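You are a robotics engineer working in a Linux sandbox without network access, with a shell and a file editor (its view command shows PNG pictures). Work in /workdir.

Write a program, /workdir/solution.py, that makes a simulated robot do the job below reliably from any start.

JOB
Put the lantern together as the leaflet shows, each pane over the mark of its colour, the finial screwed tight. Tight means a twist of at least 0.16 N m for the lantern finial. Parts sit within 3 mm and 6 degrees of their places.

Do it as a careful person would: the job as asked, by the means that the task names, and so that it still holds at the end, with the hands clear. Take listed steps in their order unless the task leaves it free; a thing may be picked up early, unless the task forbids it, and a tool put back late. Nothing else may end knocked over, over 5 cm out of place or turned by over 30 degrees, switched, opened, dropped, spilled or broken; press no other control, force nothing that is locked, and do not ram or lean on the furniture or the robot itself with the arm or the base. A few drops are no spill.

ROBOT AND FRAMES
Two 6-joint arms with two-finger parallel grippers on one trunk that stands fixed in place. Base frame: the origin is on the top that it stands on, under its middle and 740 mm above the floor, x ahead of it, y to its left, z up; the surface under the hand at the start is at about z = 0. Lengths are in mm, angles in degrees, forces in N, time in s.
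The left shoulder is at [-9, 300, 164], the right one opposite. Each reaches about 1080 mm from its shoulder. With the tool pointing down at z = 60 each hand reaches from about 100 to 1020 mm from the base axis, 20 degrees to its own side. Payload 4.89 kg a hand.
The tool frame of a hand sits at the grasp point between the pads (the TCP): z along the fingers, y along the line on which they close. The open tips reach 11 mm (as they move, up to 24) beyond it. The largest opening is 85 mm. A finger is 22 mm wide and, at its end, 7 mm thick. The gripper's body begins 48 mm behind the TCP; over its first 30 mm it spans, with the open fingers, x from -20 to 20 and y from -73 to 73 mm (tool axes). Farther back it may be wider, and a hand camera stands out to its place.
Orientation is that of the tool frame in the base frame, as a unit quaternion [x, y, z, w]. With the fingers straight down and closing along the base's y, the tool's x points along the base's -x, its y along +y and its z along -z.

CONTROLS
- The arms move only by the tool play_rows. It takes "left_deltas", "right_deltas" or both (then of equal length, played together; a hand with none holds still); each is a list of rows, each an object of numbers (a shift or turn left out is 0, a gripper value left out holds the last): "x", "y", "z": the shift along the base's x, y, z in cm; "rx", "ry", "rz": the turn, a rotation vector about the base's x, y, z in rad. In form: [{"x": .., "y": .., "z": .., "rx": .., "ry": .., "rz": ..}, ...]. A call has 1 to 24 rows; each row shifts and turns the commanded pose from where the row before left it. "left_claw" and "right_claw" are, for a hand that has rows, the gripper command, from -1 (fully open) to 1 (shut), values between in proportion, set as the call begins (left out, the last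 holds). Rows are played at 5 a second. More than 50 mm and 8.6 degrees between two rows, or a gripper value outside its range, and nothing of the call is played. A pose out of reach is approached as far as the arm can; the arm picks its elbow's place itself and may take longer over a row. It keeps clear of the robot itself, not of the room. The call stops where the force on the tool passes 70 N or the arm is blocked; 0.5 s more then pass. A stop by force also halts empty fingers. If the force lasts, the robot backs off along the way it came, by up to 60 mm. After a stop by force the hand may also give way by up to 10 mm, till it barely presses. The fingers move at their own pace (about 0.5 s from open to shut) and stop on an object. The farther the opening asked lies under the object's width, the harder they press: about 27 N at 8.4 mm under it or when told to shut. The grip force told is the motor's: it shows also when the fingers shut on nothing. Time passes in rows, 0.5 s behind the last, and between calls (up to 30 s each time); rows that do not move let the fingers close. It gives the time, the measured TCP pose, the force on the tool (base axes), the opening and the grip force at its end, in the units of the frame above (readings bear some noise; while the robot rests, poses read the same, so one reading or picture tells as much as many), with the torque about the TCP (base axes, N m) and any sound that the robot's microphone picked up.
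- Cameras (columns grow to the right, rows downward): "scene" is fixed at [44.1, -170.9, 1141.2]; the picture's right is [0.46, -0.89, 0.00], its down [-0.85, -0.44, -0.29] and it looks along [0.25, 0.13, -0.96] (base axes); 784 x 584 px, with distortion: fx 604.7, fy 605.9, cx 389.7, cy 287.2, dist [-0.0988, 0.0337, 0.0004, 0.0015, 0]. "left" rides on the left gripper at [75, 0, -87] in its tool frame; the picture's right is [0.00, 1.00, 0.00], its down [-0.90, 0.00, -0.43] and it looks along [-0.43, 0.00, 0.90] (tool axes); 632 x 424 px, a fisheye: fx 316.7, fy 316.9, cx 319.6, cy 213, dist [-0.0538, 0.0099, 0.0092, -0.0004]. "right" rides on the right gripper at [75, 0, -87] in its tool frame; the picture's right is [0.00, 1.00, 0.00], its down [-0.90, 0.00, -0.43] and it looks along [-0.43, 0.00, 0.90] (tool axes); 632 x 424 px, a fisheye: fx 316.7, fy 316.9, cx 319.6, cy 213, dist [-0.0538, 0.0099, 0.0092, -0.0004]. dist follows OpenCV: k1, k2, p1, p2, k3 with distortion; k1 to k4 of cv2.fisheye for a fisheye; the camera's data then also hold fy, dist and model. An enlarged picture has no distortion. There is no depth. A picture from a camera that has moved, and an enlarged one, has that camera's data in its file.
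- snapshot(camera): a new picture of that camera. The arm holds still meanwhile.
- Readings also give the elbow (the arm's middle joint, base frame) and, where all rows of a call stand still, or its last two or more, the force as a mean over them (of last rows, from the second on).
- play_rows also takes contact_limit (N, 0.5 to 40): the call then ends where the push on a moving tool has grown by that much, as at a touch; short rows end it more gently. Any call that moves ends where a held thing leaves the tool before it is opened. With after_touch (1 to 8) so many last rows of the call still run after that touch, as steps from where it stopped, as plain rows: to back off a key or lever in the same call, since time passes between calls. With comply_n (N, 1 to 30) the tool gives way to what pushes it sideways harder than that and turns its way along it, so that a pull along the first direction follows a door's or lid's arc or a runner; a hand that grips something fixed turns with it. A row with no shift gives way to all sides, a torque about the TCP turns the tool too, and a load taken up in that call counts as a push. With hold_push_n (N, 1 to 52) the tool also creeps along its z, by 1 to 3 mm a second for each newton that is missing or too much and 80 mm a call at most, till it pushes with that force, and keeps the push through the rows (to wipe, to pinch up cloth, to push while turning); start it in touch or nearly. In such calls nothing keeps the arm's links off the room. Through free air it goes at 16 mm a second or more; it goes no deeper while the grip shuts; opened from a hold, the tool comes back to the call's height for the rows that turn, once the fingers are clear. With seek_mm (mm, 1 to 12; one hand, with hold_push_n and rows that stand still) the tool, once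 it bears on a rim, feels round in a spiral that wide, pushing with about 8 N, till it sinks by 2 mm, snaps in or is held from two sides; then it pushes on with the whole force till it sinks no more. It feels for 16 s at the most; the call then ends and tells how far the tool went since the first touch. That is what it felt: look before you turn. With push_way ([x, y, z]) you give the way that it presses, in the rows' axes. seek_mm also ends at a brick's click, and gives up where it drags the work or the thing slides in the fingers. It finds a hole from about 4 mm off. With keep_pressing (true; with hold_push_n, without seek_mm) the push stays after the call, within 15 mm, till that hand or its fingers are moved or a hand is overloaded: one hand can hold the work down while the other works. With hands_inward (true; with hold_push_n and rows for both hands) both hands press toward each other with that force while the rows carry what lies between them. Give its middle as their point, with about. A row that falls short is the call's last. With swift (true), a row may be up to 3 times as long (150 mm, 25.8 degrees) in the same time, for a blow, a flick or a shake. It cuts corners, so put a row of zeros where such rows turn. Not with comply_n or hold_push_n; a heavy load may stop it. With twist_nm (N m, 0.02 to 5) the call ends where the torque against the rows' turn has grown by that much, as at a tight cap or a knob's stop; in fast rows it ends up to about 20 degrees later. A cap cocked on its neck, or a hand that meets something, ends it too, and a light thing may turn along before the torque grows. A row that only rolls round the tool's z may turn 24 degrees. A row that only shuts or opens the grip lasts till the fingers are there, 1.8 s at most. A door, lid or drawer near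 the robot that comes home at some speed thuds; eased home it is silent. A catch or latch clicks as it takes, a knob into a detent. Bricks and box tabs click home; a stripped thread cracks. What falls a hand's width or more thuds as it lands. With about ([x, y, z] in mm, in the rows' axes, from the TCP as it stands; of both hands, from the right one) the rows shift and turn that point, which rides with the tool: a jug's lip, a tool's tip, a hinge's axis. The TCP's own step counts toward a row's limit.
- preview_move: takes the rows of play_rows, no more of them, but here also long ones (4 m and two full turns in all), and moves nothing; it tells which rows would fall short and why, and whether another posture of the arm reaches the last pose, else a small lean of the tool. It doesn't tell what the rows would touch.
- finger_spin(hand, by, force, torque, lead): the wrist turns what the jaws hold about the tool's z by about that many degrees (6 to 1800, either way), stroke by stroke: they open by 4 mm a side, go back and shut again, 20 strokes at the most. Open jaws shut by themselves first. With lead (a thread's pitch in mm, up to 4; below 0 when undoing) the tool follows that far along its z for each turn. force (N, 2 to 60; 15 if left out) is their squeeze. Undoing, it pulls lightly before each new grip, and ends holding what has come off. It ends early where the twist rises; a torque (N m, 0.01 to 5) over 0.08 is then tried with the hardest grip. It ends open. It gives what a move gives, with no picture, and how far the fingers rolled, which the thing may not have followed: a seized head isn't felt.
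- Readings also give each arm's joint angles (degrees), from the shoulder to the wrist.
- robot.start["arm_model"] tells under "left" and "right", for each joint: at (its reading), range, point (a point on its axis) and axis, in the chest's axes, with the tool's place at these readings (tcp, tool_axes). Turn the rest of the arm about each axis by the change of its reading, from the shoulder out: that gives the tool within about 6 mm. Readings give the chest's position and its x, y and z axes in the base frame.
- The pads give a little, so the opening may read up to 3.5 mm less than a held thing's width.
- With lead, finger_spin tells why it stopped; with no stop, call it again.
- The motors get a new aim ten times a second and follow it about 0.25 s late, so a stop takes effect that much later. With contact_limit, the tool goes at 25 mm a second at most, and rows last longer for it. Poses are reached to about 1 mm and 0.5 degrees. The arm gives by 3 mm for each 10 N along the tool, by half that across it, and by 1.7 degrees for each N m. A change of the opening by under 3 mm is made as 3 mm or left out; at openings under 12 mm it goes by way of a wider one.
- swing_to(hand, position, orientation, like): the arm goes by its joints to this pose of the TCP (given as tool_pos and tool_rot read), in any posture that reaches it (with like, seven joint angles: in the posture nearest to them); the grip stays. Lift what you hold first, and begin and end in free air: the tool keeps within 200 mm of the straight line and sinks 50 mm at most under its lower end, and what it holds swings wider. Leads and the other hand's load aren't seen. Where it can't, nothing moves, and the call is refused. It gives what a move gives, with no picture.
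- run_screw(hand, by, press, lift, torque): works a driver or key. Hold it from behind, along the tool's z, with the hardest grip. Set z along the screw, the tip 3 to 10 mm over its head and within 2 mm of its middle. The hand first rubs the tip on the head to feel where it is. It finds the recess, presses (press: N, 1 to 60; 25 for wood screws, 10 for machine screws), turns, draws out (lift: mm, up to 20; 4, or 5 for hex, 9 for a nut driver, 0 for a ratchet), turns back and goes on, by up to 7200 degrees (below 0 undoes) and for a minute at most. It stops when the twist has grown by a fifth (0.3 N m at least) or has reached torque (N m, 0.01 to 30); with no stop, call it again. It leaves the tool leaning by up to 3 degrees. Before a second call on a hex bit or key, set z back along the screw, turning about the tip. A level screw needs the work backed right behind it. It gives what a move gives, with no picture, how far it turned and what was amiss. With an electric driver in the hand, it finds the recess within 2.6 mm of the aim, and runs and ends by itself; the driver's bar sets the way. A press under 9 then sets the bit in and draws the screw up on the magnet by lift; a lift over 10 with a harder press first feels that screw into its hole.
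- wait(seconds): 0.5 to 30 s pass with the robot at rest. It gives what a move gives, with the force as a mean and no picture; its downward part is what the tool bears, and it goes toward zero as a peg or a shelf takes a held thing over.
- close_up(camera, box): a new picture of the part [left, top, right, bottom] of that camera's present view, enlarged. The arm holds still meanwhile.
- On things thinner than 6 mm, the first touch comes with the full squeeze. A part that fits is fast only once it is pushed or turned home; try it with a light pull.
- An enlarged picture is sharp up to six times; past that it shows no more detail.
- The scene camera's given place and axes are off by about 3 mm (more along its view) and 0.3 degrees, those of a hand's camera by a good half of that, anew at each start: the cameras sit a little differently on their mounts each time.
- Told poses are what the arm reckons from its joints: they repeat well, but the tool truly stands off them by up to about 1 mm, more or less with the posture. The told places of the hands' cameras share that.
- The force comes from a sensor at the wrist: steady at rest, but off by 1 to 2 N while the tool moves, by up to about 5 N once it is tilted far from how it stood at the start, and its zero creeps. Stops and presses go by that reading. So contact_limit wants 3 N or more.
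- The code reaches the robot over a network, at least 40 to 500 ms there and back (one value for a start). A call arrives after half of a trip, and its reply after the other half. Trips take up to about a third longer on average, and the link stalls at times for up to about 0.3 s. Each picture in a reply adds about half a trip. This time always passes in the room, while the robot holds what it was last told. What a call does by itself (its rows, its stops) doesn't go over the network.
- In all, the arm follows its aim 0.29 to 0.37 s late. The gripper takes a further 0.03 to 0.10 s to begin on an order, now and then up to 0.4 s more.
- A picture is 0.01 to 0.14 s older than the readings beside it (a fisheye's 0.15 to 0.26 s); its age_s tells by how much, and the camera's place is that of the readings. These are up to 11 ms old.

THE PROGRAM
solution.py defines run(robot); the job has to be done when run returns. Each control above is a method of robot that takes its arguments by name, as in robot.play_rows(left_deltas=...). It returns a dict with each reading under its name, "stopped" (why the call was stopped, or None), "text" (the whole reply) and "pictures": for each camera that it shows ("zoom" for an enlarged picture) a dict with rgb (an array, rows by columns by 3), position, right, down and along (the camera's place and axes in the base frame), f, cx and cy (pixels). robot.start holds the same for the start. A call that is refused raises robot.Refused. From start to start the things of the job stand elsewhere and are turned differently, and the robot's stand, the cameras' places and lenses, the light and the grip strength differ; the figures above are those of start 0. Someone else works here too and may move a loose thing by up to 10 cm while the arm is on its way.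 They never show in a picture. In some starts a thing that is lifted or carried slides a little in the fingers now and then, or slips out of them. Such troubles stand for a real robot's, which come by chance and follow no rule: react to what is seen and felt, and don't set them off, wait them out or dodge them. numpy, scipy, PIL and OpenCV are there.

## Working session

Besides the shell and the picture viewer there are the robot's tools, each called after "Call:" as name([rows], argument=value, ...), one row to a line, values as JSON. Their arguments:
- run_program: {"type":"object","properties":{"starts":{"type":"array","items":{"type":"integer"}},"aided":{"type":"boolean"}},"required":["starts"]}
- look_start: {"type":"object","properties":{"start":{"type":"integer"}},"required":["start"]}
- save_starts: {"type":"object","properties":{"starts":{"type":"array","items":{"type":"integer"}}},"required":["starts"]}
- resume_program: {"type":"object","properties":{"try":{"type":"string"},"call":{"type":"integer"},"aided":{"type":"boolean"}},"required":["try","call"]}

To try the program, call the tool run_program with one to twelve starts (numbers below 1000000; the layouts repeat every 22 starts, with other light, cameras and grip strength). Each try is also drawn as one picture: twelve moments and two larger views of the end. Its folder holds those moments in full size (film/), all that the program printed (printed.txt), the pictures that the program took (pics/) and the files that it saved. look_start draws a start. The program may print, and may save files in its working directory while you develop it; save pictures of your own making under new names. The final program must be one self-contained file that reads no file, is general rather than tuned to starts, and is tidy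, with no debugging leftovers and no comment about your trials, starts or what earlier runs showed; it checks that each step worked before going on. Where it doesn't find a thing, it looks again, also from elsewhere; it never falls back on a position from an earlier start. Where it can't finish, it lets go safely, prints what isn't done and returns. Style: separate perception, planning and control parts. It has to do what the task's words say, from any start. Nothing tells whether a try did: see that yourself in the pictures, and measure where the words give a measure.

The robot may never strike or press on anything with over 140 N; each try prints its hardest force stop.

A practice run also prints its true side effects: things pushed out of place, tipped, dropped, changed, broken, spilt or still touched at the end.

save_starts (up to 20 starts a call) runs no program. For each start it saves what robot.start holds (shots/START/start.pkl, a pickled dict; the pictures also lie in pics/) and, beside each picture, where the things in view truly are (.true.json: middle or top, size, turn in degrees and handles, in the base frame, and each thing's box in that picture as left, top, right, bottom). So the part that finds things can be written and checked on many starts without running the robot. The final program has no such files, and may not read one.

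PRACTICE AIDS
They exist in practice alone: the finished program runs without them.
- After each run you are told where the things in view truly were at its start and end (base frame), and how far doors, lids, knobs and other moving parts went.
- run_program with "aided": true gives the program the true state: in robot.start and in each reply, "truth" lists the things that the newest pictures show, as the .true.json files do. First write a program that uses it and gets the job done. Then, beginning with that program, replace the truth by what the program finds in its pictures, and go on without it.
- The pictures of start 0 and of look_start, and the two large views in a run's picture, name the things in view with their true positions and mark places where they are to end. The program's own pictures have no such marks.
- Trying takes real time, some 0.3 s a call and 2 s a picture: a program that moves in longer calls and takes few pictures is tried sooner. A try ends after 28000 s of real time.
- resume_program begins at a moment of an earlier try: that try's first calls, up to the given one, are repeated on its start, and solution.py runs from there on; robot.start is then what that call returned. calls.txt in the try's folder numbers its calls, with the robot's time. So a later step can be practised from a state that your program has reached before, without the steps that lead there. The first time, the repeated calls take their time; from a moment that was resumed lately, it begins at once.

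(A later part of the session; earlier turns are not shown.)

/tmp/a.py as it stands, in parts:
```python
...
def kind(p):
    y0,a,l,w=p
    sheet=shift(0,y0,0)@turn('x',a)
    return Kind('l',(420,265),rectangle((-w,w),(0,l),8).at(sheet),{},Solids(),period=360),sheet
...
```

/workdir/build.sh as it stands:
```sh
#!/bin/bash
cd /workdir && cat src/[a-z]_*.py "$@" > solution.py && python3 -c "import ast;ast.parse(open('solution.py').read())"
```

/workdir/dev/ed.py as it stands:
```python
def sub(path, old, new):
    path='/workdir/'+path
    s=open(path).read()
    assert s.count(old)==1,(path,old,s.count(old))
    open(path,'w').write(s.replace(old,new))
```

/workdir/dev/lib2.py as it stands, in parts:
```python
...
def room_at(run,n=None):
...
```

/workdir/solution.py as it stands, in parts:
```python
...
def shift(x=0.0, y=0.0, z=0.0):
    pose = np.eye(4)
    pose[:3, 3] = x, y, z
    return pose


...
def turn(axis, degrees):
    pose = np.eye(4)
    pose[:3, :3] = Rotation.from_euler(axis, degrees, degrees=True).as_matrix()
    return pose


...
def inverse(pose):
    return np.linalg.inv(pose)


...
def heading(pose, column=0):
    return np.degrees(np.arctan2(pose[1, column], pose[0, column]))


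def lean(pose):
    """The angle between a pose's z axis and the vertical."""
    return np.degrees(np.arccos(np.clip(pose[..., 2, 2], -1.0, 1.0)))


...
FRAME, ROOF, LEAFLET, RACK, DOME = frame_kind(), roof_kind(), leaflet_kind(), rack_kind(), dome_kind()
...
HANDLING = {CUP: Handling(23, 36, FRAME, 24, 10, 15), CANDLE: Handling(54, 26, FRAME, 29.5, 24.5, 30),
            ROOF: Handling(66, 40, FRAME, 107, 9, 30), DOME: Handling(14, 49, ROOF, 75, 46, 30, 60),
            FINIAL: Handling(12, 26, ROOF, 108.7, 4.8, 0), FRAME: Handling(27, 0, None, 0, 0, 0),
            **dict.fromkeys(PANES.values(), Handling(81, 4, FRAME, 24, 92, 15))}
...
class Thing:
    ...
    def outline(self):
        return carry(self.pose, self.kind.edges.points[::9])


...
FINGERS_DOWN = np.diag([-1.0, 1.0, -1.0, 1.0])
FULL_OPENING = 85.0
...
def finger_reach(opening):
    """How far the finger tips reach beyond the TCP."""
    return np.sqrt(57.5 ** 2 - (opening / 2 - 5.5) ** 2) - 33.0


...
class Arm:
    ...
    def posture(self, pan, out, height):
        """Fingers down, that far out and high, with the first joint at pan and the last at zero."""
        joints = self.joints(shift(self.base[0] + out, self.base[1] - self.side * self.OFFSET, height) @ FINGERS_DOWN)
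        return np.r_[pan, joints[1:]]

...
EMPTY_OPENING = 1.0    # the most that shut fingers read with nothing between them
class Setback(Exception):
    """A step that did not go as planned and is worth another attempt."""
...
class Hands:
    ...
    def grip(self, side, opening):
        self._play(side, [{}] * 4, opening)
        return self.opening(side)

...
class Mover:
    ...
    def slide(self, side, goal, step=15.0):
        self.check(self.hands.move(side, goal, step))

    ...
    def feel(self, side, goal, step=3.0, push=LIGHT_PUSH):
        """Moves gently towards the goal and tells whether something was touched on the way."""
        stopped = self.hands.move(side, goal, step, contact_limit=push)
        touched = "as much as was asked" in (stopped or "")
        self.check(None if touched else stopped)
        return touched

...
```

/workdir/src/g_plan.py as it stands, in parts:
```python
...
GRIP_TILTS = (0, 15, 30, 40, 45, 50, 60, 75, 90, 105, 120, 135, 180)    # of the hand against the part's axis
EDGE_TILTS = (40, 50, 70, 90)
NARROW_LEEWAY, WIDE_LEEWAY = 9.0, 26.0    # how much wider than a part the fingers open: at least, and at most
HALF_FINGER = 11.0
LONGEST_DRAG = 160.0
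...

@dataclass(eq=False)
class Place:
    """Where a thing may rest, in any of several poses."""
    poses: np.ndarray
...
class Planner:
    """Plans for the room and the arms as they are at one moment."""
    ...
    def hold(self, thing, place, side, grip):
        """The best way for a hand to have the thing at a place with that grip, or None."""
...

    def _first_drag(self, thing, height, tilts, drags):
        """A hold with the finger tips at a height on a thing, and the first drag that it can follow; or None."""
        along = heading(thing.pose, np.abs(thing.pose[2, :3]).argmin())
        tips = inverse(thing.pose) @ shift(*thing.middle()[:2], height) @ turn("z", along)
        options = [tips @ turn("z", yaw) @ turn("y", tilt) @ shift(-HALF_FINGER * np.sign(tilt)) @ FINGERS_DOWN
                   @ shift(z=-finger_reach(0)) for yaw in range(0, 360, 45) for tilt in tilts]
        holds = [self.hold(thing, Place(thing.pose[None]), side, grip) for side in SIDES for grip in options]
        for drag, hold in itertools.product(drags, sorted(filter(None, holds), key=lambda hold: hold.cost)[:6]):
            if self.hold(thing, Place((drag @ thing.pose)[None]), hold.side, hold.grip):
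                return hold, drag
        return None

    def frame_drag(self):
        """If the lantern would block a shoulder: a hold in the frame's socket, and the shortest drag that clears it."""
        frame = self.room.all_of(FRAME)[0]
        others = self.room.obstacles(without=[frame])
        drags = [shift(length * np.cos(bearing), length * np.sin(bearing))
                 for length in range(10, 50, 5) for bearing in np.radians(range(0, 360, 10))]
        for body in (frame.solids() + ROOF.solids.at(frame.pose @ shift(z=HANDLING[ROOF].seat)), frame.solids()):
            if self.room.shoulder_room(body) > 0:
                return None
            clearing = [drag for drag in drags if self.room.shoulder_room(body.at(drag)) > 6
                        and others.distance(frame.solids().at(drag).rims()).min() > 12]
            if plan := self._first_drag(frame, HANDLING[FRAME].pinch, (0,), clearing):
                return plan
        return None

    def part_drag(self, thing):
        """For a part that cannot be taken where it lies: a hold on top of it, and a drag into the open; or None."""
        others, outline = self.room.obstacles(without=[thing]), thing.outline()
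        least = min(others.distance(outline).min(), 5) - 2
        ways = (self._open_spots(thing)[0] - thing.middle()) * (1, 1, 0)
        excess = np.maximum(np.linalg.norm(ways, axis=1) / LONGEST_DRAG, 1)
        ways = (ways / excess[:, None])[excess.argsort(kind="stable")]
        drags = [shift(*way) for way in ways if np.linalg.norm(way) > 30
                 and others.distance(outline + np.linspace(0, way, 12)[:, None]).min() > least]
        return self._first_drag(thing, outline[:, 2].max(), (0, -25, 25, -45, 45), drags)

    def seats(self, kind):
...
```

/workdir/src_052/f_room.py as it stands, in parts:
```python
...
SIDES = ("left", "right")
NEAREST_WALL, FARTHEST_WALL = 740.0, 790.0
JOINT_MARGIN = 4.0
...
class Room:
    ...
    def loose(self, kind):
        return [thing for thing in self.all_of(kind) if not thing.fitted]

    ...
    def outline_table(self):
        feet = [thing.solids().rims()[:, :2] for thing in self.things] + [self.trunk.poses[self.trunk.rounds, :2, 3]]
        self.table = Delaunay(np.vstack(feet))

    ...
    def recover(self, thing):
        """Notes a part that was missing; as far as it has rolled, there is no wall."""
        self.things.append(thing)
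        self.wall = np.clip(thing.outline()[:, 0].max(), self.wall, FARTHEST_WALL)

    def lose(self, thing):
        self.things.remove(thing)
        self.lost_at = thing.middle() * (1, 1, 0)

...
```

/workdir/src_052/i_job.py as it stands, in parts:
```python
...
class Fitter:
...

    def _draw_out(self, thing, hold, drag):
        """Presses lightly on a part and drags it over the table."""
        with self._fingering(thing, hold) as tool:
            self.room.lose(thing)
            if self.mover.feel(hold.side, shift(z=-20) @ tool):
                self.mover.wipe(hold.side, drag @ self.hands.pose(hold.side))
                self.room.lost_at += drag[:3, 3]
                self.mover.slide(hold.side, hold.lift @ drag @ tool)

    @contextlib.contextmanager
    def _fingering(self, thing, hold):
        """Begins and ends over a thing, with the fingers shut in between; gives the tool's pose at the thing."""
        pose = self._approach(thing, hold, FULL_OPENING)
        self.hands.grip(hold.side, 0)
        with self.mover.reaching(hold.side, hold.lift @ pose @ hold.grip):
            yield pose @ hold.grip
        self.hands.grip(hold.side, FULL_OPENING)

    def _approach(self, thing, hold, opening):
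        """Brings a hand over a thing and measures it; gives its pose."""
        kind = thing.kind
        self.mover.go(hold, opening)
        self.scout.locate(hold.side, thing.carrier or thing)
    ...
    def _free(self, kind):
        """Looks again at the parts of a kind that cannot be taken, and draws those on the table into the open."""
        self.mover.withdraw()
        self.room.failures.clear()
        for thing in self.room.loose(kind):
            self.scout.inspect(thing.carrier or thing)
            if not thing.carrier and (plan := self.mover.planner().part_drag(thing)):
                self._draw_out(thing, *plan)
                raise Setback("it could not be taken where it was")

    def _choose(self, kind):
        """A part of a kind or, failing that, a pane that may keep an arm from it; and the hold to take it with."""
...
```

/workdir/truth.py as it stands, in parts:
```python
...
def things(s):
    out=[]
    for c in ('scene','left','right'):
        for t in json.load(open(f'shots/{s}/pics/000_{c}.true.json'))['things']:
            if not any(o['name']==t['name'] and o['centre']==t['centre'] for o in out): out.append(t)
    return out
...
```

View /workdir/dev/o.png

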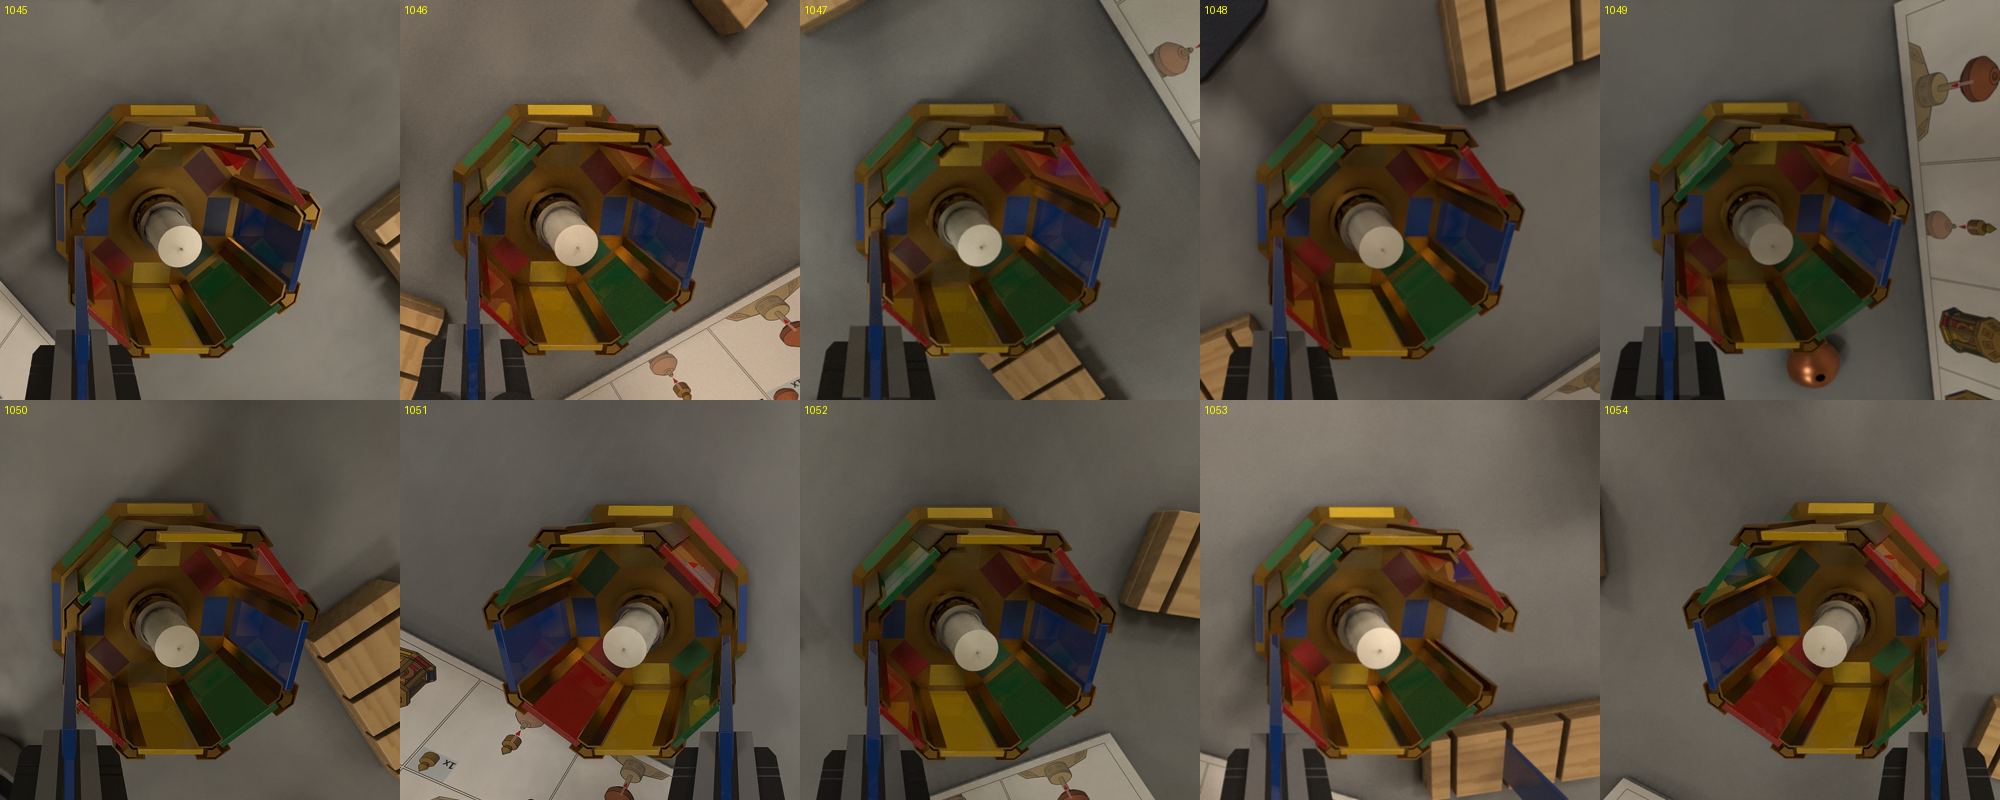

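```bash
cd /workdir; cp solution.py final_052.py; ./build.sh dev/log.py dev/resumed.py
```

```text
(no output)
```

Call:
resume_program(try="runs/050_start425", call=472, aided=true)

```text
start 425: the program ran to its end; ended at 3180 s after 438 calls; force stops 0; side effects: none; picture: runs/053_start425/film.png
truly, at the start (base frame, mm): lantern frame middle [243.0, 174.0, 58.0], turned -86.0 degrees; lantern pane middle [280.0, 3.0, 58.0], turned -3.0 degrees; lantern pane middle [187.0, 360.0, 58.0], turned -16.0 degrees; lantern roof middle [193.0, 654.0, 61.0], turned 84.0 degrees; lantern pane middle [174.0, 313.0, 58.0], turned -16.0 degrees; lantern pane middle [282.0, 51.0, 58.0], turned -3.0 degrees; lantern candle middle [324.0, -238.0, 36.0], turned 141.0 degrees; lantern pane middle [200.0, 406.0, 58.0], turned -16.0 degrees; lantern pane middle [278.0, -45.0, 58.0], turned -3.0 degrees; lantern pane middle [213.0, 452.0, 58.0], turned -16.0 degrees; candle cup middle [489.0, -9.0, 15.0], turned -163.0 degrees; lantern dome middle [416.0, -206.0, 17.0], turned 170.0 degrees; lantern pane middle [275.0, -93.0, 58.0], turned -3.0 degrees; lantern finial middle [85.0, -2.0, 13.0], turned -136.0 degrees; leaflet middle [530.0, 323.0, 133.0], turned -93.0 degrees; pane holder middle [279.0, -21.0, 14.0], turned -93.0 degrees
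truly, at the end (base frame, mm): lantern frame middle [241.0, 173.0, 58.0], turned -85.0 degrees; lantern pane middle [193.0, 213.0, 70.0], turned -130.0 degrees; lantern roof middle [241.0, 173.0, 168.0], turned 5.0 degrees; lantern pane middle [202.0, 125.0, 70.0], turned -40.0 degrees; lantern pane middle [235.0, 234.0, 70.0], turned -175.0 degrees; lantern pane middle [289.0, 133.0, 70.0], turned 50.0 degrees; lantern pane middle [281.0, 221.0, 70.0], turned -40.0 degrees; lantern dome middle [768.0, -142.0, 19.0], turned 138.0 degrees; lantern pane middle [248.0, 111.0, 70.0], turned 5.0 degrees; lantern finial middle [85.0, -2.0, 13.0], turned -136.0 degrees; leaflet middle [530.0, 323.0, 133.0], turned -93.0 degrees
dome: it could not be taken where it was
FAILED dome no dome is to be found where it can be taken
```

```bash
cd /workdir; ./build.sh; md5sum solution.py final_052.py; r=$(ls -d runs/*_start425 | tail -1); echo $r; grep -v "fallen1" $r/log.txt | cut -c1-190 | head -70
```

```text
03e6d23efbb9ec6dfe2316f06c4076d9  solution.py
03e6d23efbb9ec6dfe2316f06c4076d9  final_052.py
runs/053_start425
[13]   fallen3 dome [746.9, -128.5, 18.7] yaw92.7 lean140.9 s0.92 p1.00 v1.00 m162 GOOD pic8 err[-1.1, -0.5, -0.3] T(yaw150 tilt140)
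[13]   fallen3 dome [747.0, -128.5, 18.7] yaw113.8 lean140.6 s0.91 p0.99 v1.00 m157 GOOD pic11 err[-1.0, -0.5, -0.3] T(yaw150 tilt140)
[13]   fallen3 dome [746.9, -128.5, 18.7] yaw138.6 lean140.6 s0.91 p0.99 v1.00 m158 GOOD pic13 err[-1.1, -0.5, -0.3] T(yaw150 tilt140)
[13] PICK none
[20]   measure dome [746.9, -128.5, 18.7] yaw93.7 lean140.9 s0.97 p1.00 v1.00 m150 GOOD pic20 err[-1.1, -0.5, -0.3] T(yaw150 tilt140)
[20] DRAG dome right [747.0, -128.0, 19.0] by [-122.0, 104.0] tilt25
[23]   measure dome [747.1, -128.3, 18.8] yaw130.3 lean140.9 s0.92 p1.00 v1.00 m151 GOOD pic23 err[-0.9, -0.3, -0.2] T(yaw150 tilt140)
[24]   grip 0 -> 0.0
[27]     feel right touched=True off[0.2, 0.5, 19.8] F[-0.8, -0.9, 1.6]
[29]   wipe off[0.5, -0.1, -34.6] F[-0.6, -0.8, 0.9]
[30]   slide off[0.4, 0.1, -0.3] 0.32
[31]   slide off[-1.1, -0.1, -0.2] 0.14
[32]   grip 85.0 -> 85.2
[32]   !_choose Setback it could not be taken where it was
[45]   fallen3 dome [767.9, -143.7, 18.5] yaw-41.0 lean143.4 s0.88 p0.99 v1.00 m114 GOOD pic39 err[-0.1, -1.7, -0.5] T(yaw138 tilt140)
[45]   fallen3 dome [767.9, -143.7, 18.5] yaw-22.0 lean143.5 s0.88 p1.00 v1.00 m115 GOOD pic43 err[-0.1, -1.7, -0.5] T(yaw138 tilt140)
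[45]   fallen3 dome [767.9, -143.7, 18.5] yaw-29.1 lean143.4 s0.88 p1.00 v1.00 m115 GOOD pic45 err[-0.1, -1.7, -0.5] T(yaw138 tilt140)
[45] PICK none
[50]   measure dome [767.9, -143.9, 18.5] yaw-29.5 lean143.4 s0.90 p1.00 v1.00 m118 GOOD pic50 err[-0.1, -1.9, -0.5] T(yaw138 tilt140)
[50] DRAG none
[50] PICK none
[50] CLEAR none
[76]   fallen3 dome [395.0, -528.4, 25.6] yaw52.2 lean105.2 s0.22 p0.42 v1.00 m-17 bad pic69 err[-373.0, -386.4, 6.6] T(yaw138 tilt140)
[76]   fallen3 dome [427.0, -531.6, 24.2] yaw-128.3 lean71.9 s0.22 p0.63 v1.00 m-24 bad pic72 err[-341.0, -389.6, 5.2] T(yaw138 tilt140)
[76]   fallen3 dome [415.1, -526.8, 23.1] yaw-89.0 lean93.4 s0.21 p0.64 v1.00 m-22 bad pic76 err[-352.9, -384.8, 4.1] T(yaw138 tilt140)
[90]   fallen3 dome [436.9, -517.8, 23.9] yaw91.3 lean113.0 s0.24 p0.63 v1.00 m-25 bad pic84 err[-331.1, -375.8, 4.9] T(yaw138 tilt140)
[90]   fallen3 dome [440.9, -515.4, 23.2] yaw42.6 lean92.6 s0.23 p0.63 v1.00 m-20 bad pic87 err[-327.1, -373.4, 4.2] T(yaw138 tilt140)
[90]   fallen3 dome [451.8, -519.9, 26.2] yaw-132.4 lean79.6 s0.19 p0.72 v1.00 m-27 bad pic90 err[-316.2, -377.9, 7.2] T(yaw138 tilt140)
[119]   fallen3 dome [293.8, 173.2, 45.6] yaw-0.3 lean4.3 s0.65 p0.00 v0.18 m2 bad pic114 err[-474.2, 315.2, 26.6] T(yaw138 tilt140)
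[119]   fallen3 dome [299.4, 181.4, 51.0] yaw-40.3 lean102.3 s0.81 p0.66 v0.32 m12 GOOD pic117 err[-468.6, 323.4, 32.0] T(yaw138 tilt140)
[119]   fallen3 dome [300.9, 190.2, 53.0] yaw-173.2 lean86.9 s0.61 p0.35 v0.60 m11 bad pic119 err[-467.1, 332.2, 34.0] T(yaw138 tilt140)
[141]   fallen3 dome [760.9, -138.9, 20.8] yaw117.1 lean56.5 s0.21 p0.00 v0.64 m-4 bad pic132 err[-7.1, 3.1, 1.8] T(yaw138 tilt140)
[141]   fallen3 dome [742.9, -114.2, 24.3] yaw-42.7 lean84.8 s0.19 p0.00 v0.67 m-5 bad pic136 err[-25.1, 27.8, 5.3] T(yaw138 tilt140)
[141]   fallen3 dome [743.9, -111.7, 23.5] yaw-31.4 lean90.8 s0.13 p0.00 v0.87 m-5 bad pic141 err[-24.1, 30.3, 4.5] T(yaw138 tilt140)
[195]   fallen3 dome [322.6, -573.3, 21.5] yaw131.0 lean98.9 s0.26 p0.71 v1.00 m-18 bad pic190 err[-445.4, -431.3, 2.5] T(yaw138 tilt140)
[195]   fallen3 dome [328.0, -572.4, 25.1] yaw-45.0 lean86.4 s0.21 p0.69 v1.00 m-25 bad pic193 err[-440.0, -430.4, 6.1] T(yaw138 tilt140)
[195]   fallen3 dome [343.6, -554.0, 24.4] yaw-133.8 lean89.4 s0.20 p0.65 v1.00 m-25 bad pic195 err[-424.4, -412.0, 5.4] T(yaw138 tilt140)
[209]   fallen3 dome [-117.2, -115.8, 24.9] yaw-26.6 lean73.7 s0.25 p0.44 v1.00 m-16 bad pic203 err[-885.2, 26.2, 5.9] T(yaw138 tilt140)
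[209]   fallen3 dome [-113.9, -112.7, 17.2] yaw-1.4 lean115.1 s0.27 p0.40 v1.00 m-16 bad pic206 err[-881.9, 29.3, -1.8] T(yaw138 tilt140)
[209]   fallen3 dome [-117.3, -114.8, 21.3] yaw-3.8 lean101.8 s0.28 p0.45 v1.00 m-13 bad pic209 err[-885.3, 27.2, 2.3] T(yaw138 tilt140)
[225]   measure dome [767.9, -143.8, 18.5] yaw-21.3 lean143.4 s0.90 p1.00 v1.00 m117 GOOD pic225 err[-0.1, -1.8, -0.5] T(yaw138 tilt140)
[225] DRAG none
[225] PICK none
[225] CLEAR none
[229]   measure dome [768.1, -143.8, 18.5] yaw-21.4 lean143.4 s0.90 p1.00 v1.00 m118 GOOD pic229 err[0.1, -1.8, -0.5] T(yaw138 tilt140)
[229] DRAG none
[229] PICK none
[229] CLEAR none
[266]   fallen3 dome [494.5, -531.4, 20.6] yaw-126.8 lean79.1 s0.34 p0.83 v1.00 m-8 bad pic260 err[-273.5, -389.4, 1.6] T(yaw138 tilt140)
[266]   fallen3 dome [512.9, -524.5, 21.0] yaw44.7 lean98.6 s0.35 p0.71 v1.00 m-6 bad pic263 err[-255.1, -382.5, 2.0] T(yaw138 tilt140)
[266]   fallen3 dome [504.0, -530.8, 22.1] yaw89.0 lean94.0 s0.32 p0.82 v1.00 m-12 bad pic266 err[-264.0, -388.8, 3.1] T(yaw138 tilt140)
[284]   fallen3 dome [-95.2, 555.8, 27.5] yaw175.2 lean69.7 s0.19 p0.43 v1.00 m-22 bad pic279 err[-863.2, 697.8, 8.5] T(yaw138 tilt140)
[284]   fallen3 dome [-100.8, 528.8, 26.3] yaw-112.0 lean45.1 s0.37 p0.51 v1.00 m-4 bad pic282 err[-868.8, 670.8, 7.3] T(yaw138 tilt140)
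[284]   fallen3 dome [-99.9, 529.2, 27.3] yaw-114.5 lean44.7 s0.35 p0.51 v1.00 m-5 bad pic284 err[-867.9, 671.2, 8.3] T(yaw138 tilt140)
[297]   fallen3 dome [-93.4, 709.3, 22.6] yaw9.9 lean93.2 s0.21 p0.26 v1.00 m-12 bad pic292 err[-861.4, 851.3, 3.6] T(yaw138 tilt140)
[297]   fallen3 dome [-110.9, 711.3, 23.9] yaw-179.4 lean89.8 s0.26 p0.32 v1.00 m-12 bad pic295 err[-878.9, 853.3, 4.9] T(yaw138 tilt140)
[297]   fallen3 dome [-93.0, 704.2, 23.3] yaw-146.7 lean75.6 s0.17 p0.19 v1.00 m-14 bad pic297 err[-861.0, 846.2, 4.3] T(yaw138 tilt140)
[330]   fallen3 dome [731.9, -155.7, 22.7] yaw13.2 lean75.2 s0.09 p0.00 v0.85 m-7 bad pic322 err[-36.1, -13.7, 3.7] T(yaw138 tilt140)
[330]   fallen3 dome [730.8, -152.4, 22.9] yaw-174.0 lean99.3 s0.11 p0.00 v0.83 m-8 bad pic326 err[-37.2, -10.4, 3.9] T(yaw138 tilt140)
[330]   fallen3 dome [730.9, -155.3, 22.3] yaw-169.1 lean96.8 s0.10 p0.00 v0.84 m-8 bad pic330 err[-37.1, -13.3, 3.3] T(yaw138 tilt140)
[343]   fallen3 dome [-122.0, 658.1, 23.3] yaw-45.0 lean82.6 s0.22 p0.46 v1.00 m-14 bad pic338 err[-890.0, 800.1, 4.3] T(yaw138 tilt140)
[343]   fallen3 dome [-102.7, 656.0, 24.4] yaw99.3 lean93.8 s0.20 p0.32 v1.00 m-15 bad pic341 err[-870.7, 798.0, 5.4] T(yaw138 tilt140)
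[343]   fallen3 dome [-110.3, 665.9, 25.8] yaw-10.6 lean84.3 s0.24 p0.50 v1.00 m-18 bad pic343 err[-878.3, 807.9, 6.8] T(yaw138 tilt140)
[358]   fallen3 dome [725.7, -118.9, 26.9] yaw65.2 lean78.5 s0.09 p0.00 v0.98 m-9 bad pic351 err[-42.3, 23.1, 7.9] T(yaw138 tilt140)
[358]   fallen3 dome [735.7, -127.3, 25.0] yaw155.2 lean104.0 s0.07 p0.00 v0.92 m-7 bad pic355 err[-32.3, 14.7, 6.0] T(yaw138 tilt140)
[358]   fallen3 dome [739.8, -119.0, 19.1] yaw142.8 lean119.1 s0.12 p0.00 v0.73 m-8 bad pic358 err[-28.2, 23.0, 0.1] T(yaw138 tilt140)
[372]   fallen3 dome [492.0, -549.5, 21.3] yaw-127.5 lean81.6 s0.33 p0.85 v1.00 m-9 bad pic366 err[-276.0, -407.5, 2.3] T(yaw138 tilt140)
[372]   fallen3 dome [508.1, -547.0, 23.7] yaw49.5 lean101.0 s0.30 p0.78 v1.00 m-15 bad pic369 err[-259.9, -405.0, 4.7] T(yaw138 tilt140)
[372]   fallen3 dome [501.2, -550.2, 21.5] yaw85.6 lean103.9 s0.26 p0.84 v1.00 m-22 bad pic372 err[-266.8, -408.2, 2.5] T(yaw138 tilt140)
[386]   fallen3 dome [130.5, -530.4, 22.6] yaw-86.9 lean124.5 s0.28 p0.13 v0.91 m-7 bad pic380 err[-637.5, -388.4, 3.6] T(yaw138 tilt140)
```

```bash
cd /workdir
grep -h "DRAG dome" runs/*/log.txt 2>/dev/null | head -5
cat > /tmp/e.py <<'EOF'
exec(open('/workdir/dev/ed.py').read())
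sub('src/f_room.py','740.0, 790.0','740.0, 800.0')
sub('src/g_plan.py','''@dataclass(eq=False)
class Place:
''','''def fingerings(thing, height, tilts):
    """The ways to set the shut fingers on a thing at a height, as poses of the tool in the thing's frame."""
    along = heading(thing.pose, np.abs(thing.pose[2, :3]).argmin())
    tips = inverse(thing.pose) @ shift(*thing.middle()[:2], height) @ turn("z", along)
    return [tips @ turn("z", yaw) @ turn("y", tilt) @ shift(-HALF_FINGER * np.sign(tilt)) @ FINGERS_DOWN
            @ shift(z=-finger_reach(0)) for yaw in range(0, 360, 45) for tilt in tilts]


def ball_grips(thing, tilts):
    """The ways to hold a round part by its middle however it lies, as poses of the tool in the part's frame."""
    middle, reach = inverse(thing.pose) @ shift(*thing.middle()), finger_reach(HANDLING[thing.kind].width)
    return [middle @ turn("z", yaw) @ turn("y", tilt) @ FINGERS_DOWN @ shift(z=8 - reach)
            for yaw in range(0, 360, 30) for tilt in tilts]


@dataclass(eq=False)
class Place:
''')
sub('src/g_plan.py','''    def _first_drag(self, thing, height, tilts, drags):
        """A hold with the finger tips at a height on a thing, and the first drag that it can follow; or None."""
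        along = heading(thing.pose, np.abs(thing.pose[2, :3]).argmin())
        tips = inverse(thing.pose) @ shift(*thing.middle()[:2], height) @ turn("z", along)
        options = [tips @ turn("z", yaw) @ turn("y", tilt) @ shift(-HALF_FINGER * np.sign(tilt)) @ FINGERS_DOWN
                   @ shift(z=-finger_reach(0)) for yaw in range(0, 360, 45) for tilt in tilts]
''','''    def _first_drag(self, thing, options, drags):
        """A hold on a thing with one of some grips, and the first drag that it can follow; or None."""
''')
sub('src/g_plan.py','self._first_drag(frame, HANDLING[FRAME].pinch, (0,), clearing)','self._first_drag(frame, fingerings(frame, HANDLING[FRAME].pinch, (0,)), clearing)')
sub('src/g_plan.py','a hold on top of it, and a drag into the open; or None.','a hold on it, and a drag into the open; or None.')
sub('src/g_plan.py','''        return self._first_drag(thing, outline[:, 2].max(), (0, -25, 25, -45, 45), drags)
''','''        if thing.kind is DOME:
            return self._first_drag(thing, ball_grips(thing, DRAG_TILTS), drags)
        return self._first_drag(thing, fingerings(thing, outline[:, 2].max(), DRAG_TILTS), drags)
''')
sub('src/g_plan.py','EDGE_TILTS = (40, 50, 70, 90)\n','EDGE_TILTS = (40, 50, 70, 90)\nDRAG_TILTS = (0, -25, 25, -45, 45)\n')
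sub('src/i_job.py','''    @contextlib.contextmanager
    def _fingering(self, thing, hold):
        """Begins and ends over a thing, with the fingers shut in between; gives the tool's pose at the thing."""
        pose = self._approach(thing, hold, FULL_OPENING)
        self.hands.grip(hold.side, 0)
''','''    def _lift_out(self, thing, hold, drag):
        """Takes a round part, which would roll from under a finger, as it lies and sets it down further on."""
        side = hold.side
        with self._fingering(thing, hold, hold.opening) as tool:
            self.room.lose(thing)
            self.mover.feel(side, tool)
            if (width := self.hands.grip(side, 0)) > EMPTY_OPENING:
                self.mover.slide(side, hold.lift @ tool)
                self.mover.slide(side, hold.lift @ drag @ tool)
                self.room.lost_at += drag[:3, 3]
                self.mover.feel(side, shift(z=-4) @ drag @ tool)
                self.hands.grip(side, max(width, *thing.kind.size) + NARROW_LEEWAY)
                self.mover.slide(side, hold.lift @ drag @ tool)

    @contextlib.contextmanager
    def _fingering(self, thing, hold, opening=0):
        """Begins and ends over a thing, with the fingers that wide in between; gives the tool's pose at the thing."""
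        pose = self._approach(thing, hold, FULL_OPENING)
        self.hands.grip(hold.side, opening)
''')
sub('src/i_job.py','''                self._draw_out(thing, *plan)
''','''                bring_out = self._lift_out if kind is DOME else self._draw_out
                bring_out(thing, *plan)
''')
sub('src/i_job.py','and draws those on the table into the open','and brings those on the table into the open')
EOF
python3 /tmp/e.py; awk 'length>120' src/*.py
cat > dev/t47.py <<'EOF'
exec(open('/workdir/dev/lib2.py').read())
for xy,yaw in (((747,-128),0),((768,-144),-60),((715,-400),40),((768,-500),90),((760,0),130)):
    R=room_at('runs/050_start425',858)
    d=R.loose(DOME)[0]; R.things.remove(d); R.outline_table()
    m=d.middle(); d.pose=shift(*xy)@turn('z',yaw)@shift(*-m[:2])@d.pose; R.recover(d)
    P=Planner(R,{sd:R.arms[sd].posture(-20,380,380) for sd in SIDES})
    t0=time.time(); dr=P.part_drag(d)
    print(xy,'wall',round(float(R.wall)),dr and (dr[0].side,round(float(180-lean(dr[0].pose@dr[0].grip))),(dr[0].pose@dr[0].grip)[:3,1].round(2),round(dr[0].opening),dr[0].lift[:3,3].round(),dr[1][:2,3].round()),round(time.time()-t0))
EOF
timeout 250 python3 dev/t47.py; timeout 200 python3 dev/t33.py 10 | cut -c1-120
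```

```text
[466] DRAG dome right [416.0, -206.0, 17.0] by [14.0, 146.0] tilt0
[496] DRAG dome right [431.0, -68.0, 18.0] by [19.0, 28.0] tilt0
[525] DRAG dome right [448.0, -42.0, 18.0] by [22.0, 22.0] tilt0
[555] DRAG dome right [467.0, -23.0, 18.0] by [-37.0, -37.0] tilt0
[584] DRAG dome right [431.0, -60.0, 18.0] by [19.0, 40.0] tilt0
(747, -128) wall 770 ('right', 25, array([-0.,  1., -0.]), 65, array([ 0.,  0., 75.]), array([-122.,  104.])) 4
(768, -144) wall 794 ('right', 25, array([-0.,  1., -0.]), 71, array([ 0.,  0., 75.]), array([-122.,  103.])) 4
(715, -400) wall 740 ('right', 25, array([ 0.,  1., -0.]), 69, array([ 0.,  0., 75.]), array([-98., 126.])) 4
(768, -500) wall 791 ('right', 25, array([ 0.,  1., -0.]), 64, array([ 0.,  0., 75.]), array([-94., 130.])) 4
(760, 0) wall 785 ('right', 25, array([-0.,  1., -0.]), 70, array([ 0.,  0., 75.]), array([-159.,   14.])) 4
10 drag right [ 22. -27.] yaw180 cup:r0 can:r0 red:l0 red:r0 yel:l0 yel:l0 gre:r0 gre:l15 blu:l0 blu:r0 roo:l0 dom:l0 fi
```

```bash
cd /workdir; cat > /tmp/e.py <<'EOF'
exec(open('/workdir/dev/ed.py').read())
sub('src/g_plan.py','def part_drag(self, thing):','def part_drag(self, thing, pinched=False):')
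sub('src/g_plan.py','''        if thing.kind is DOME:
            return self._first_drag(thing, ball_grips(thing, DRAG_TILTS), drags)
        return self._first_drag(thing, fingerings(thing, outline[:, 2].max(), DRAG_TILTS), drags)
''','''        options = ball_grips(thing, DRAG_TILTS) if pinched else fingerings(thing, outline[:, 2].max(), DRAG_TILTS)
        return self._first_drag(thing, options, drags)
''')
sub('src/i_job.py','''            if not thing.carrier and (plan := self.mover.planner().part_drag(thing)):
                bring_out = self._lift_out if kind is DOME else self._draw_out
                bring_out(thing, *plan)
                raise Setback("it could not be taken where it was")
''','''            if not thing.carrier and self._bring_out(thing):
                raise Setback("it could not be taken where it was")
''')
sub('src/i_job.py','''    def _draw_out(self, thing, hold, drag):
''','''    def _bring_out(self, thing):
        """Brings a part on the table into the open; tells whether there was a way to try it."""
        planner = self.mover.planner()
        if thing.kind is DOME and (plan := planner.part_drag(thing, pinched=True)):
            self._lift_out(thing, *plan)
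        elif plan := planner.part_drag(thing):
            self._draw_out(thing, *plan)
        return plan is not None

    def _draw_out(self, thing, hold, drag):
''')
EOF
python3 /tmp/e.py; awk 'length>120' src/*.py; ./build.sh dev/log.py dev/resumed.py && echo built
```

```text
built
```

Call:
resume_program(try="runs/050_start425", call=472, aided=true)

```text
start 425: the program ran to its end; ended at 3545 s after 525 calls; force stops 0; side effects: none; picture: runs/054_start425/film.png
truly, at the start (base frame, mm): lantern frame middle [243.0, 174.0, 58.0], turned -86.0 degrees; lantern pane middle [280.0, 3.0, 58.0], turned -3.0 degrees; lantern pane middle [187.0, 360.0, 58.0], turned -16.0 degrees; lantern roof middle [193.0, 654.0, 61.0], turned 84.0 degrees; lantern pane middle [174.0, 313.0, 58.0], turned -16.0 degrees; lantern pane middle [282.0, 51.0, 58.0], turned -3.0 degrees; lantern candle middle [324.0, -238.0, 36.0], turned 141.0 degrees; lantern pane middle [200.0, 406.0, 58.0], turned -16.0 degrees; lantern pane middle [278.0, -45.0, 58.0], turned -3.0 degrees; lantern pane middle [213.0, 452.0, 58.0], turned -16.0 degrees; candle cup middle [489.0, -9.0, 15.0], turned -163.0 degrees; lantern dome middle [416.0, -206.0, 17.0], turned 170.0 degrees; lantern pane middle [275.0, -93.0, 58.0], turned -3.0 degrees; lantern finial middle [85.0, -2.0, 13.0], turned -136.0 degrees; leaflet middle [530.0, 323.0, 133.0], turned -93.0 degrees; pane holder middle [279.0, -21.0, 14.0], turned -93.0 degrees
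truly, at the end (base frame, mm): lantern frame middle [241.0, 173.0, 58.0], turned -85.0 degrees; lantern pane middle [193.0, 213.0, 70.0], turned -130.0 degrees; lantern roof middle [241.0, 173.0, 168.0], turned 7.0 degrees; lantern pane middle [180.0, 167.0, 70.0], turned -85.0 degrees; lantern pane middle [202.0, 125.0, 70.0], turned -40.0 degrees; lantern pane middle [235.0, 234.0, 70.0], turned -175.0 degrees; lantern pane middle [289.0, 133.0, 70.0], turned 50.0 degrees; lantern pane middle [281.0, 221.0, 70.0], turned -40.0 degrees; lantern dome middle [241.0, 173.0, 199.0], turned -64.0 degrees; lantern pane middle [248.0, 111.0, 70.0], turned 5.0 degrees; lantern finial middle [241.0, 173.0, 235.0], turned -132.0 degrees; leaflet middle [530.0, 323.0, 133.0], turned -93.0 degrees
dome: stopped in row 5 (right hand): the held thing left the tool; the commanded pose is now the measured one
finial: it could not be taken where it was
finial: it could not be taken where it was
finial: it could not be taken where it was
finial: it could not be taken where it was
finial: it could not be taken where it was
finial: it could not be taken where it was
finial: it could not be taken where it was
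finial: it could not be taken where it was
finial: it could not be taken where it was
finial: it could not be taken where it was
finial: it could not be taken where it was
```

```bash
cd /workdir; cp final_052.py solution.py; r=$(ls -d runs/*_start425 | tail -1); echo $r; grep -v "fallen1\|fallen3.*bad" $r/log.txt | cut -c1-170 | head -70
```

```text
runs/054_start425
[14]   fallen3 dome [746.9, -128.6, 18.6] yaw115.6 lean140.4 s0.96 p0.98 v1.00 m172 GOOD pic9 err[-1.1, -0.6, -0.4] T(yaw150 tilt140)
[14]   fallen3 dome [746.8, -128.5, 18.6] yaw113.1 lean140.5 s0.94 p0.99 v1.00 m167 GOOD pic12 err[-1.2, -0.5, -0.4] T(yaw150 tilt140)
[14]   fallen3 dome [746.9, -128.5, 18.6] yaw138.3 lean140.5 s0.95 p0.98 v1.00 m169 GOOD pic14 err[-1.1, -0.5, -0.4] T(yaw150 tilt140)
[14] PICK none
[21]   measure dome [746.9, -128.5, 18.6] yaw116.8 lean140.4 s0.95 p1.00 v1.00 m157 GOOD pic21 err[-1.1, -0.5, -0.4] T(yaw150 tilt140)
[21] DRAG dome right [747.0, -128.0, 19.0] by [-122.0, 104.0] tilt25
[24]   measure dome [746.8, -128.9, 18.6] yaw128.4 lean140.4 s0.97 p1.00 v1.00 m163 GOOD pic24 err[-1.2, -0.9, -0.4] T(yaw150 tilt140)
[25]   grip 65.52242761812931 -> 66.5
[28]     feel right touched=False off[-0.1, 0.2, 0.2] F[-0.8, -0.9, 0.8]
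[29]   grip 0 -> 43.6
[30]   slide off[-0.2, 0.3, -1.0] 0.07
[31]   STOP play_rows stopped in row 5 (right hand): the held thing left the tool; the commanded pose is now the measured one None
[31]   !slide Setback stopped in row 5 (right hand): the held thing left the tool; the commanded pose is now the measured one
[32]   slide off[-0.3, -0.6, 0.1] 0.18
[32]   !_choose Setback stopped in row 5 (right hand): the held thing left the tool; the commanded pose is now the measured one
[45]   fallen3 dome [699.2, -328.3, 18.1] yaw0.6 lean0.2 s1.00 p0.95 v1.00 m181 GOOD pic38 err[-0.8, -1.3, 1.1] T(yaw-96 tilt0)
[45]   fallen3 dome [699.2, -328.3, 18.1] yaw-7.0 lean0.2 s1.00 p0.97 v1.00 m184 GOOD pic41 err[-0.8, -1.3, 1.1] T(yaw-96 tilt0)
[45]   fallen3 dome [699.2, -328.3, 18.1] yaw-8.2 lean0.2 s1.00 p0.97 v1.00 m185 GOOD pic45 err[-0.8, -1.3, 1.1] T(yaw-96 tilt0)
[45] PICK dome right at [699.0, -328.0, 18.0] tilt0 cost-8 q[-4.0, 33.0, 97.0, 130.0, 90.0, -56.0] t=183
[48]   measure dome [699.3, -327.8, 16.9] yaw-8.1 lean0.2 s1.00 p1.00 v1.00 m187 GOOD pic48 err[-0.7, -0.8, -0.1] T(yaw-96 tilt0)
[49]   slide off[-0.3, -0.4, -0.4] 0.30
[51]     feel right touched=False off[0.0, -0.4, 0.1] F[-0.3, -0.1, 0.7]
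[52]   grip 0 -> 48.8
[53]   slide off[-0.5, 0.8, 0.0] 0.46
[53] PUT final=True [242.0, 172.0, 182.0] lean0 cost-4 q[60.0, 18.0, 90.0, 108.0, 90.0, -20.0]
[55]   measure roof [240.8, 171.6, 167.5] yaw-39.9 lean0.0 s0.86 p1.00 v0.77 m466 GOOD pic55 err[-0.2, -1.4, -0.5] T(yaw5 tilt0)
[56]   in_hand d[-0.6, 0.5, 0.2, 0.0, 0.6, 0.0] dome [241.4, 171.1, 269.3] yaw80.0 lean0.7 s0.82 p0.94 v0.90 m117 GOOD pic56 err[-0.6, -1.9, 0.3] T(yaw-67 tilt0)
[58]     feel right touched=False off[-0.2, 0.1, -0.5] F[-0.5, -0.2, -0.2]
[62]     feel right touched=True off[-0.1, 0.5, 3.1] F[-0.8, 0.4, 0.9]
[62]   sink h0.1 dome
[63]   grip 58.0 -> 58.3
[64]   slide off[-0.3, 0.2, 0.6] 0.16
[65]   confirm d[-0.2, 1.0, 0.2] dome [240.6, 172.5, 199.2] yaw80.1 lean0.4 s0.97 p0.96 v0.85 m148 GOOD pic65 err[-0.4, -0.5, 0.2] T(yaw-66 tilt0)
[65] DONE dome
[65] PICK none
[71]   search finial [82.1, 4.9, 12.7] yaw177.6 lean90.0 s0.28 p0.00 v0.22 m-1 bad pic71 err[-2.9, 6.9, -0.3] T(yaw-136 tilt90)
[71]   measure finial [82.1, 4.9, 12.7] yaw177.6 lean90.0 s0.28 p0.00 v0.22 m-1 bad pic71 err[-2.9, 6.9, -0.3] T(yaw-136 tilt90)
[74]   search finial [83.9, -3.6, 12.3] yaw-122.8 lean90.0 s0.68 p0.98 v1.00 m64 GOOD pic74 err[-1.1, -1.6, -0.7] T(yaw-136 tilt90)
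[74]   measure finial [84.0, -3.6, 12.6] yaw-122.9 lean90.0 s0.65 p0.98 v1.00 m57 GOOD pic74 err[-1.0, -1.6, -0.4] T(yaw-136 tilt90)
[74] DRAG finial right [84.0, -4.0, 13.0] by [66.0, -36.0] tilt45
[77]   measure finial [84.0, -3.2, 12.6] yaw-122.7 lean90.0 s0.87 p1.00 v1.00 m109 GOOD pic77 err[-1.0, -1.2, -0.4] T(yaw-136 tilt90)
[78]   grip 0 -> 0.0
[81]     feel right touched=True off[12.6, 3.1, 17.3] F[0.2, -0.3, 0.6]
[82]   wipe off[0.8, 0.0, -23.2] F[-2.8, -0.4, 7.7]
[83]   slide off[0.0, -0.2, -2.1] 0.30
[84]   slide off[-0.3, 0.7, -0.6] 0.30
[85]   grip 85.0 -> 85.2
[85]   !_choose Setback it could not be taken where it was
[99]   fallen3 finial [86.8, -5.1, 12.2] yaw-122.8 lean90.0 s0.69 p0.83 v0.92 m54 GOOD pic95 err[-0.2, -1.1, -0.8] T(yaw-33 tilt90)
[99]   fallen3 finial [86.8, -5.2, 12.0] yaw-122.9 lean89.9 s0.70 p0.83 v0.92 m56 GOOD pic99 err[-0.2, -1.2, -1.0] T(yaw-33 tilt90)
[99] PICK none
[105]   search finial [97.6, -0.1, 11.0] yaw19.3 lean116.0 s0.24 p0.06 v0.39 m-3 bad pic105 err[10.6, 3.9, -2.0] T(yaw-33 tilt90)
[105]   measure finial [97.6, -0.1, 11.0] yaw19.3 lean116.0 s0.24 p0.06 v0.39 m-3 bad pic105 err[10.6, 3.9, -2.0] T(yaw-33 tilt90)
[107]   search finial [176.8, 142.9, 12.1] yaw-131.2 lean89.9 s0.33 p0.00 v0.08 m-0 bad pic107 err[89.8, 146.9, -0.9] T(yaw-33 tilt90)
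[110]   search finial [86.7, -5.1, 11.6] yaw-122.8 lean89.9 s0.76 p0.97 v1.00 m82 GOOD pic110 err[-0.3, -1.1, -1.4] T(yaw-33 tilt90)
[110]   measure finial [86.7, -5.1, 11.6] yaw-122.8 lean89.9 s0.76 p0.97 v1.00 m82 GOOD pic110 err[-0.3, -1.1, -1.4] T(yaw-33 tilt90)
[110] DRAG finial right [87.0, -5.0, 12.0] by [63.0, -35.0] tilt25
[113]   measure finial [86.8, -4.9, 11.4] yaw-122.7 lean89.9 s0.89 p1.00 v1.00 m92 GOOD pic113 err[-0.2, -0.9, -1.6] T(yaw-33 tilt90)
[114]   grip 0 -> 0.0
[115]   slide off[-0.1, 0.2, 0.4] 0.31
[117]     feel right touched=True off[6.8, 2.3, 20.0] F[-0.4, 0.3, 0.2]
[118]   wipe off[-0.1, 0.2, -24.9] F[-0.7, 0.0, 0.7]
[119]   slide off[0.2, 0.3, 0.5] 0.51
[121]   grip 85.0 -> 85.2
[121]   !_choose Setback it could not be taken where it was
[135]   fallen3 finial [91.3, -7.3, 12.3] yaw-122.9 lean90.0 s0.66 p0.77 v0.90 m44 GOOD pic128 err[-0.7, -1.3, -0.7] T(yaw-33 tilt90)
[135]   fallen3 finial [91.2, -7.3, 12.4] yaw-123.0 lean90.0 s0.69 p0.78 v0.90 m49 GOOD pic131 err[-0.8, -1.3, -0.6] T(yaw-33 tilt90)
[135]   fallen3 finial [91.3, -7.3, 12.3] yaw-123.0 lean90.0 s0.69 p0.77 v0.90 m50 GOOD pic135 err[-0.7, -1.3, -0.7] T(yaw-33 tilt90)
[135] PICK none
[141]   search finial [100.0, 1.6, 12.3] yaw-20.4 lean90.0 s0.19 p0.39 v0.62 m-15 bad pic141 err[8.0, 7.6, -0.7] T(yaw-33 tilt90)
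```

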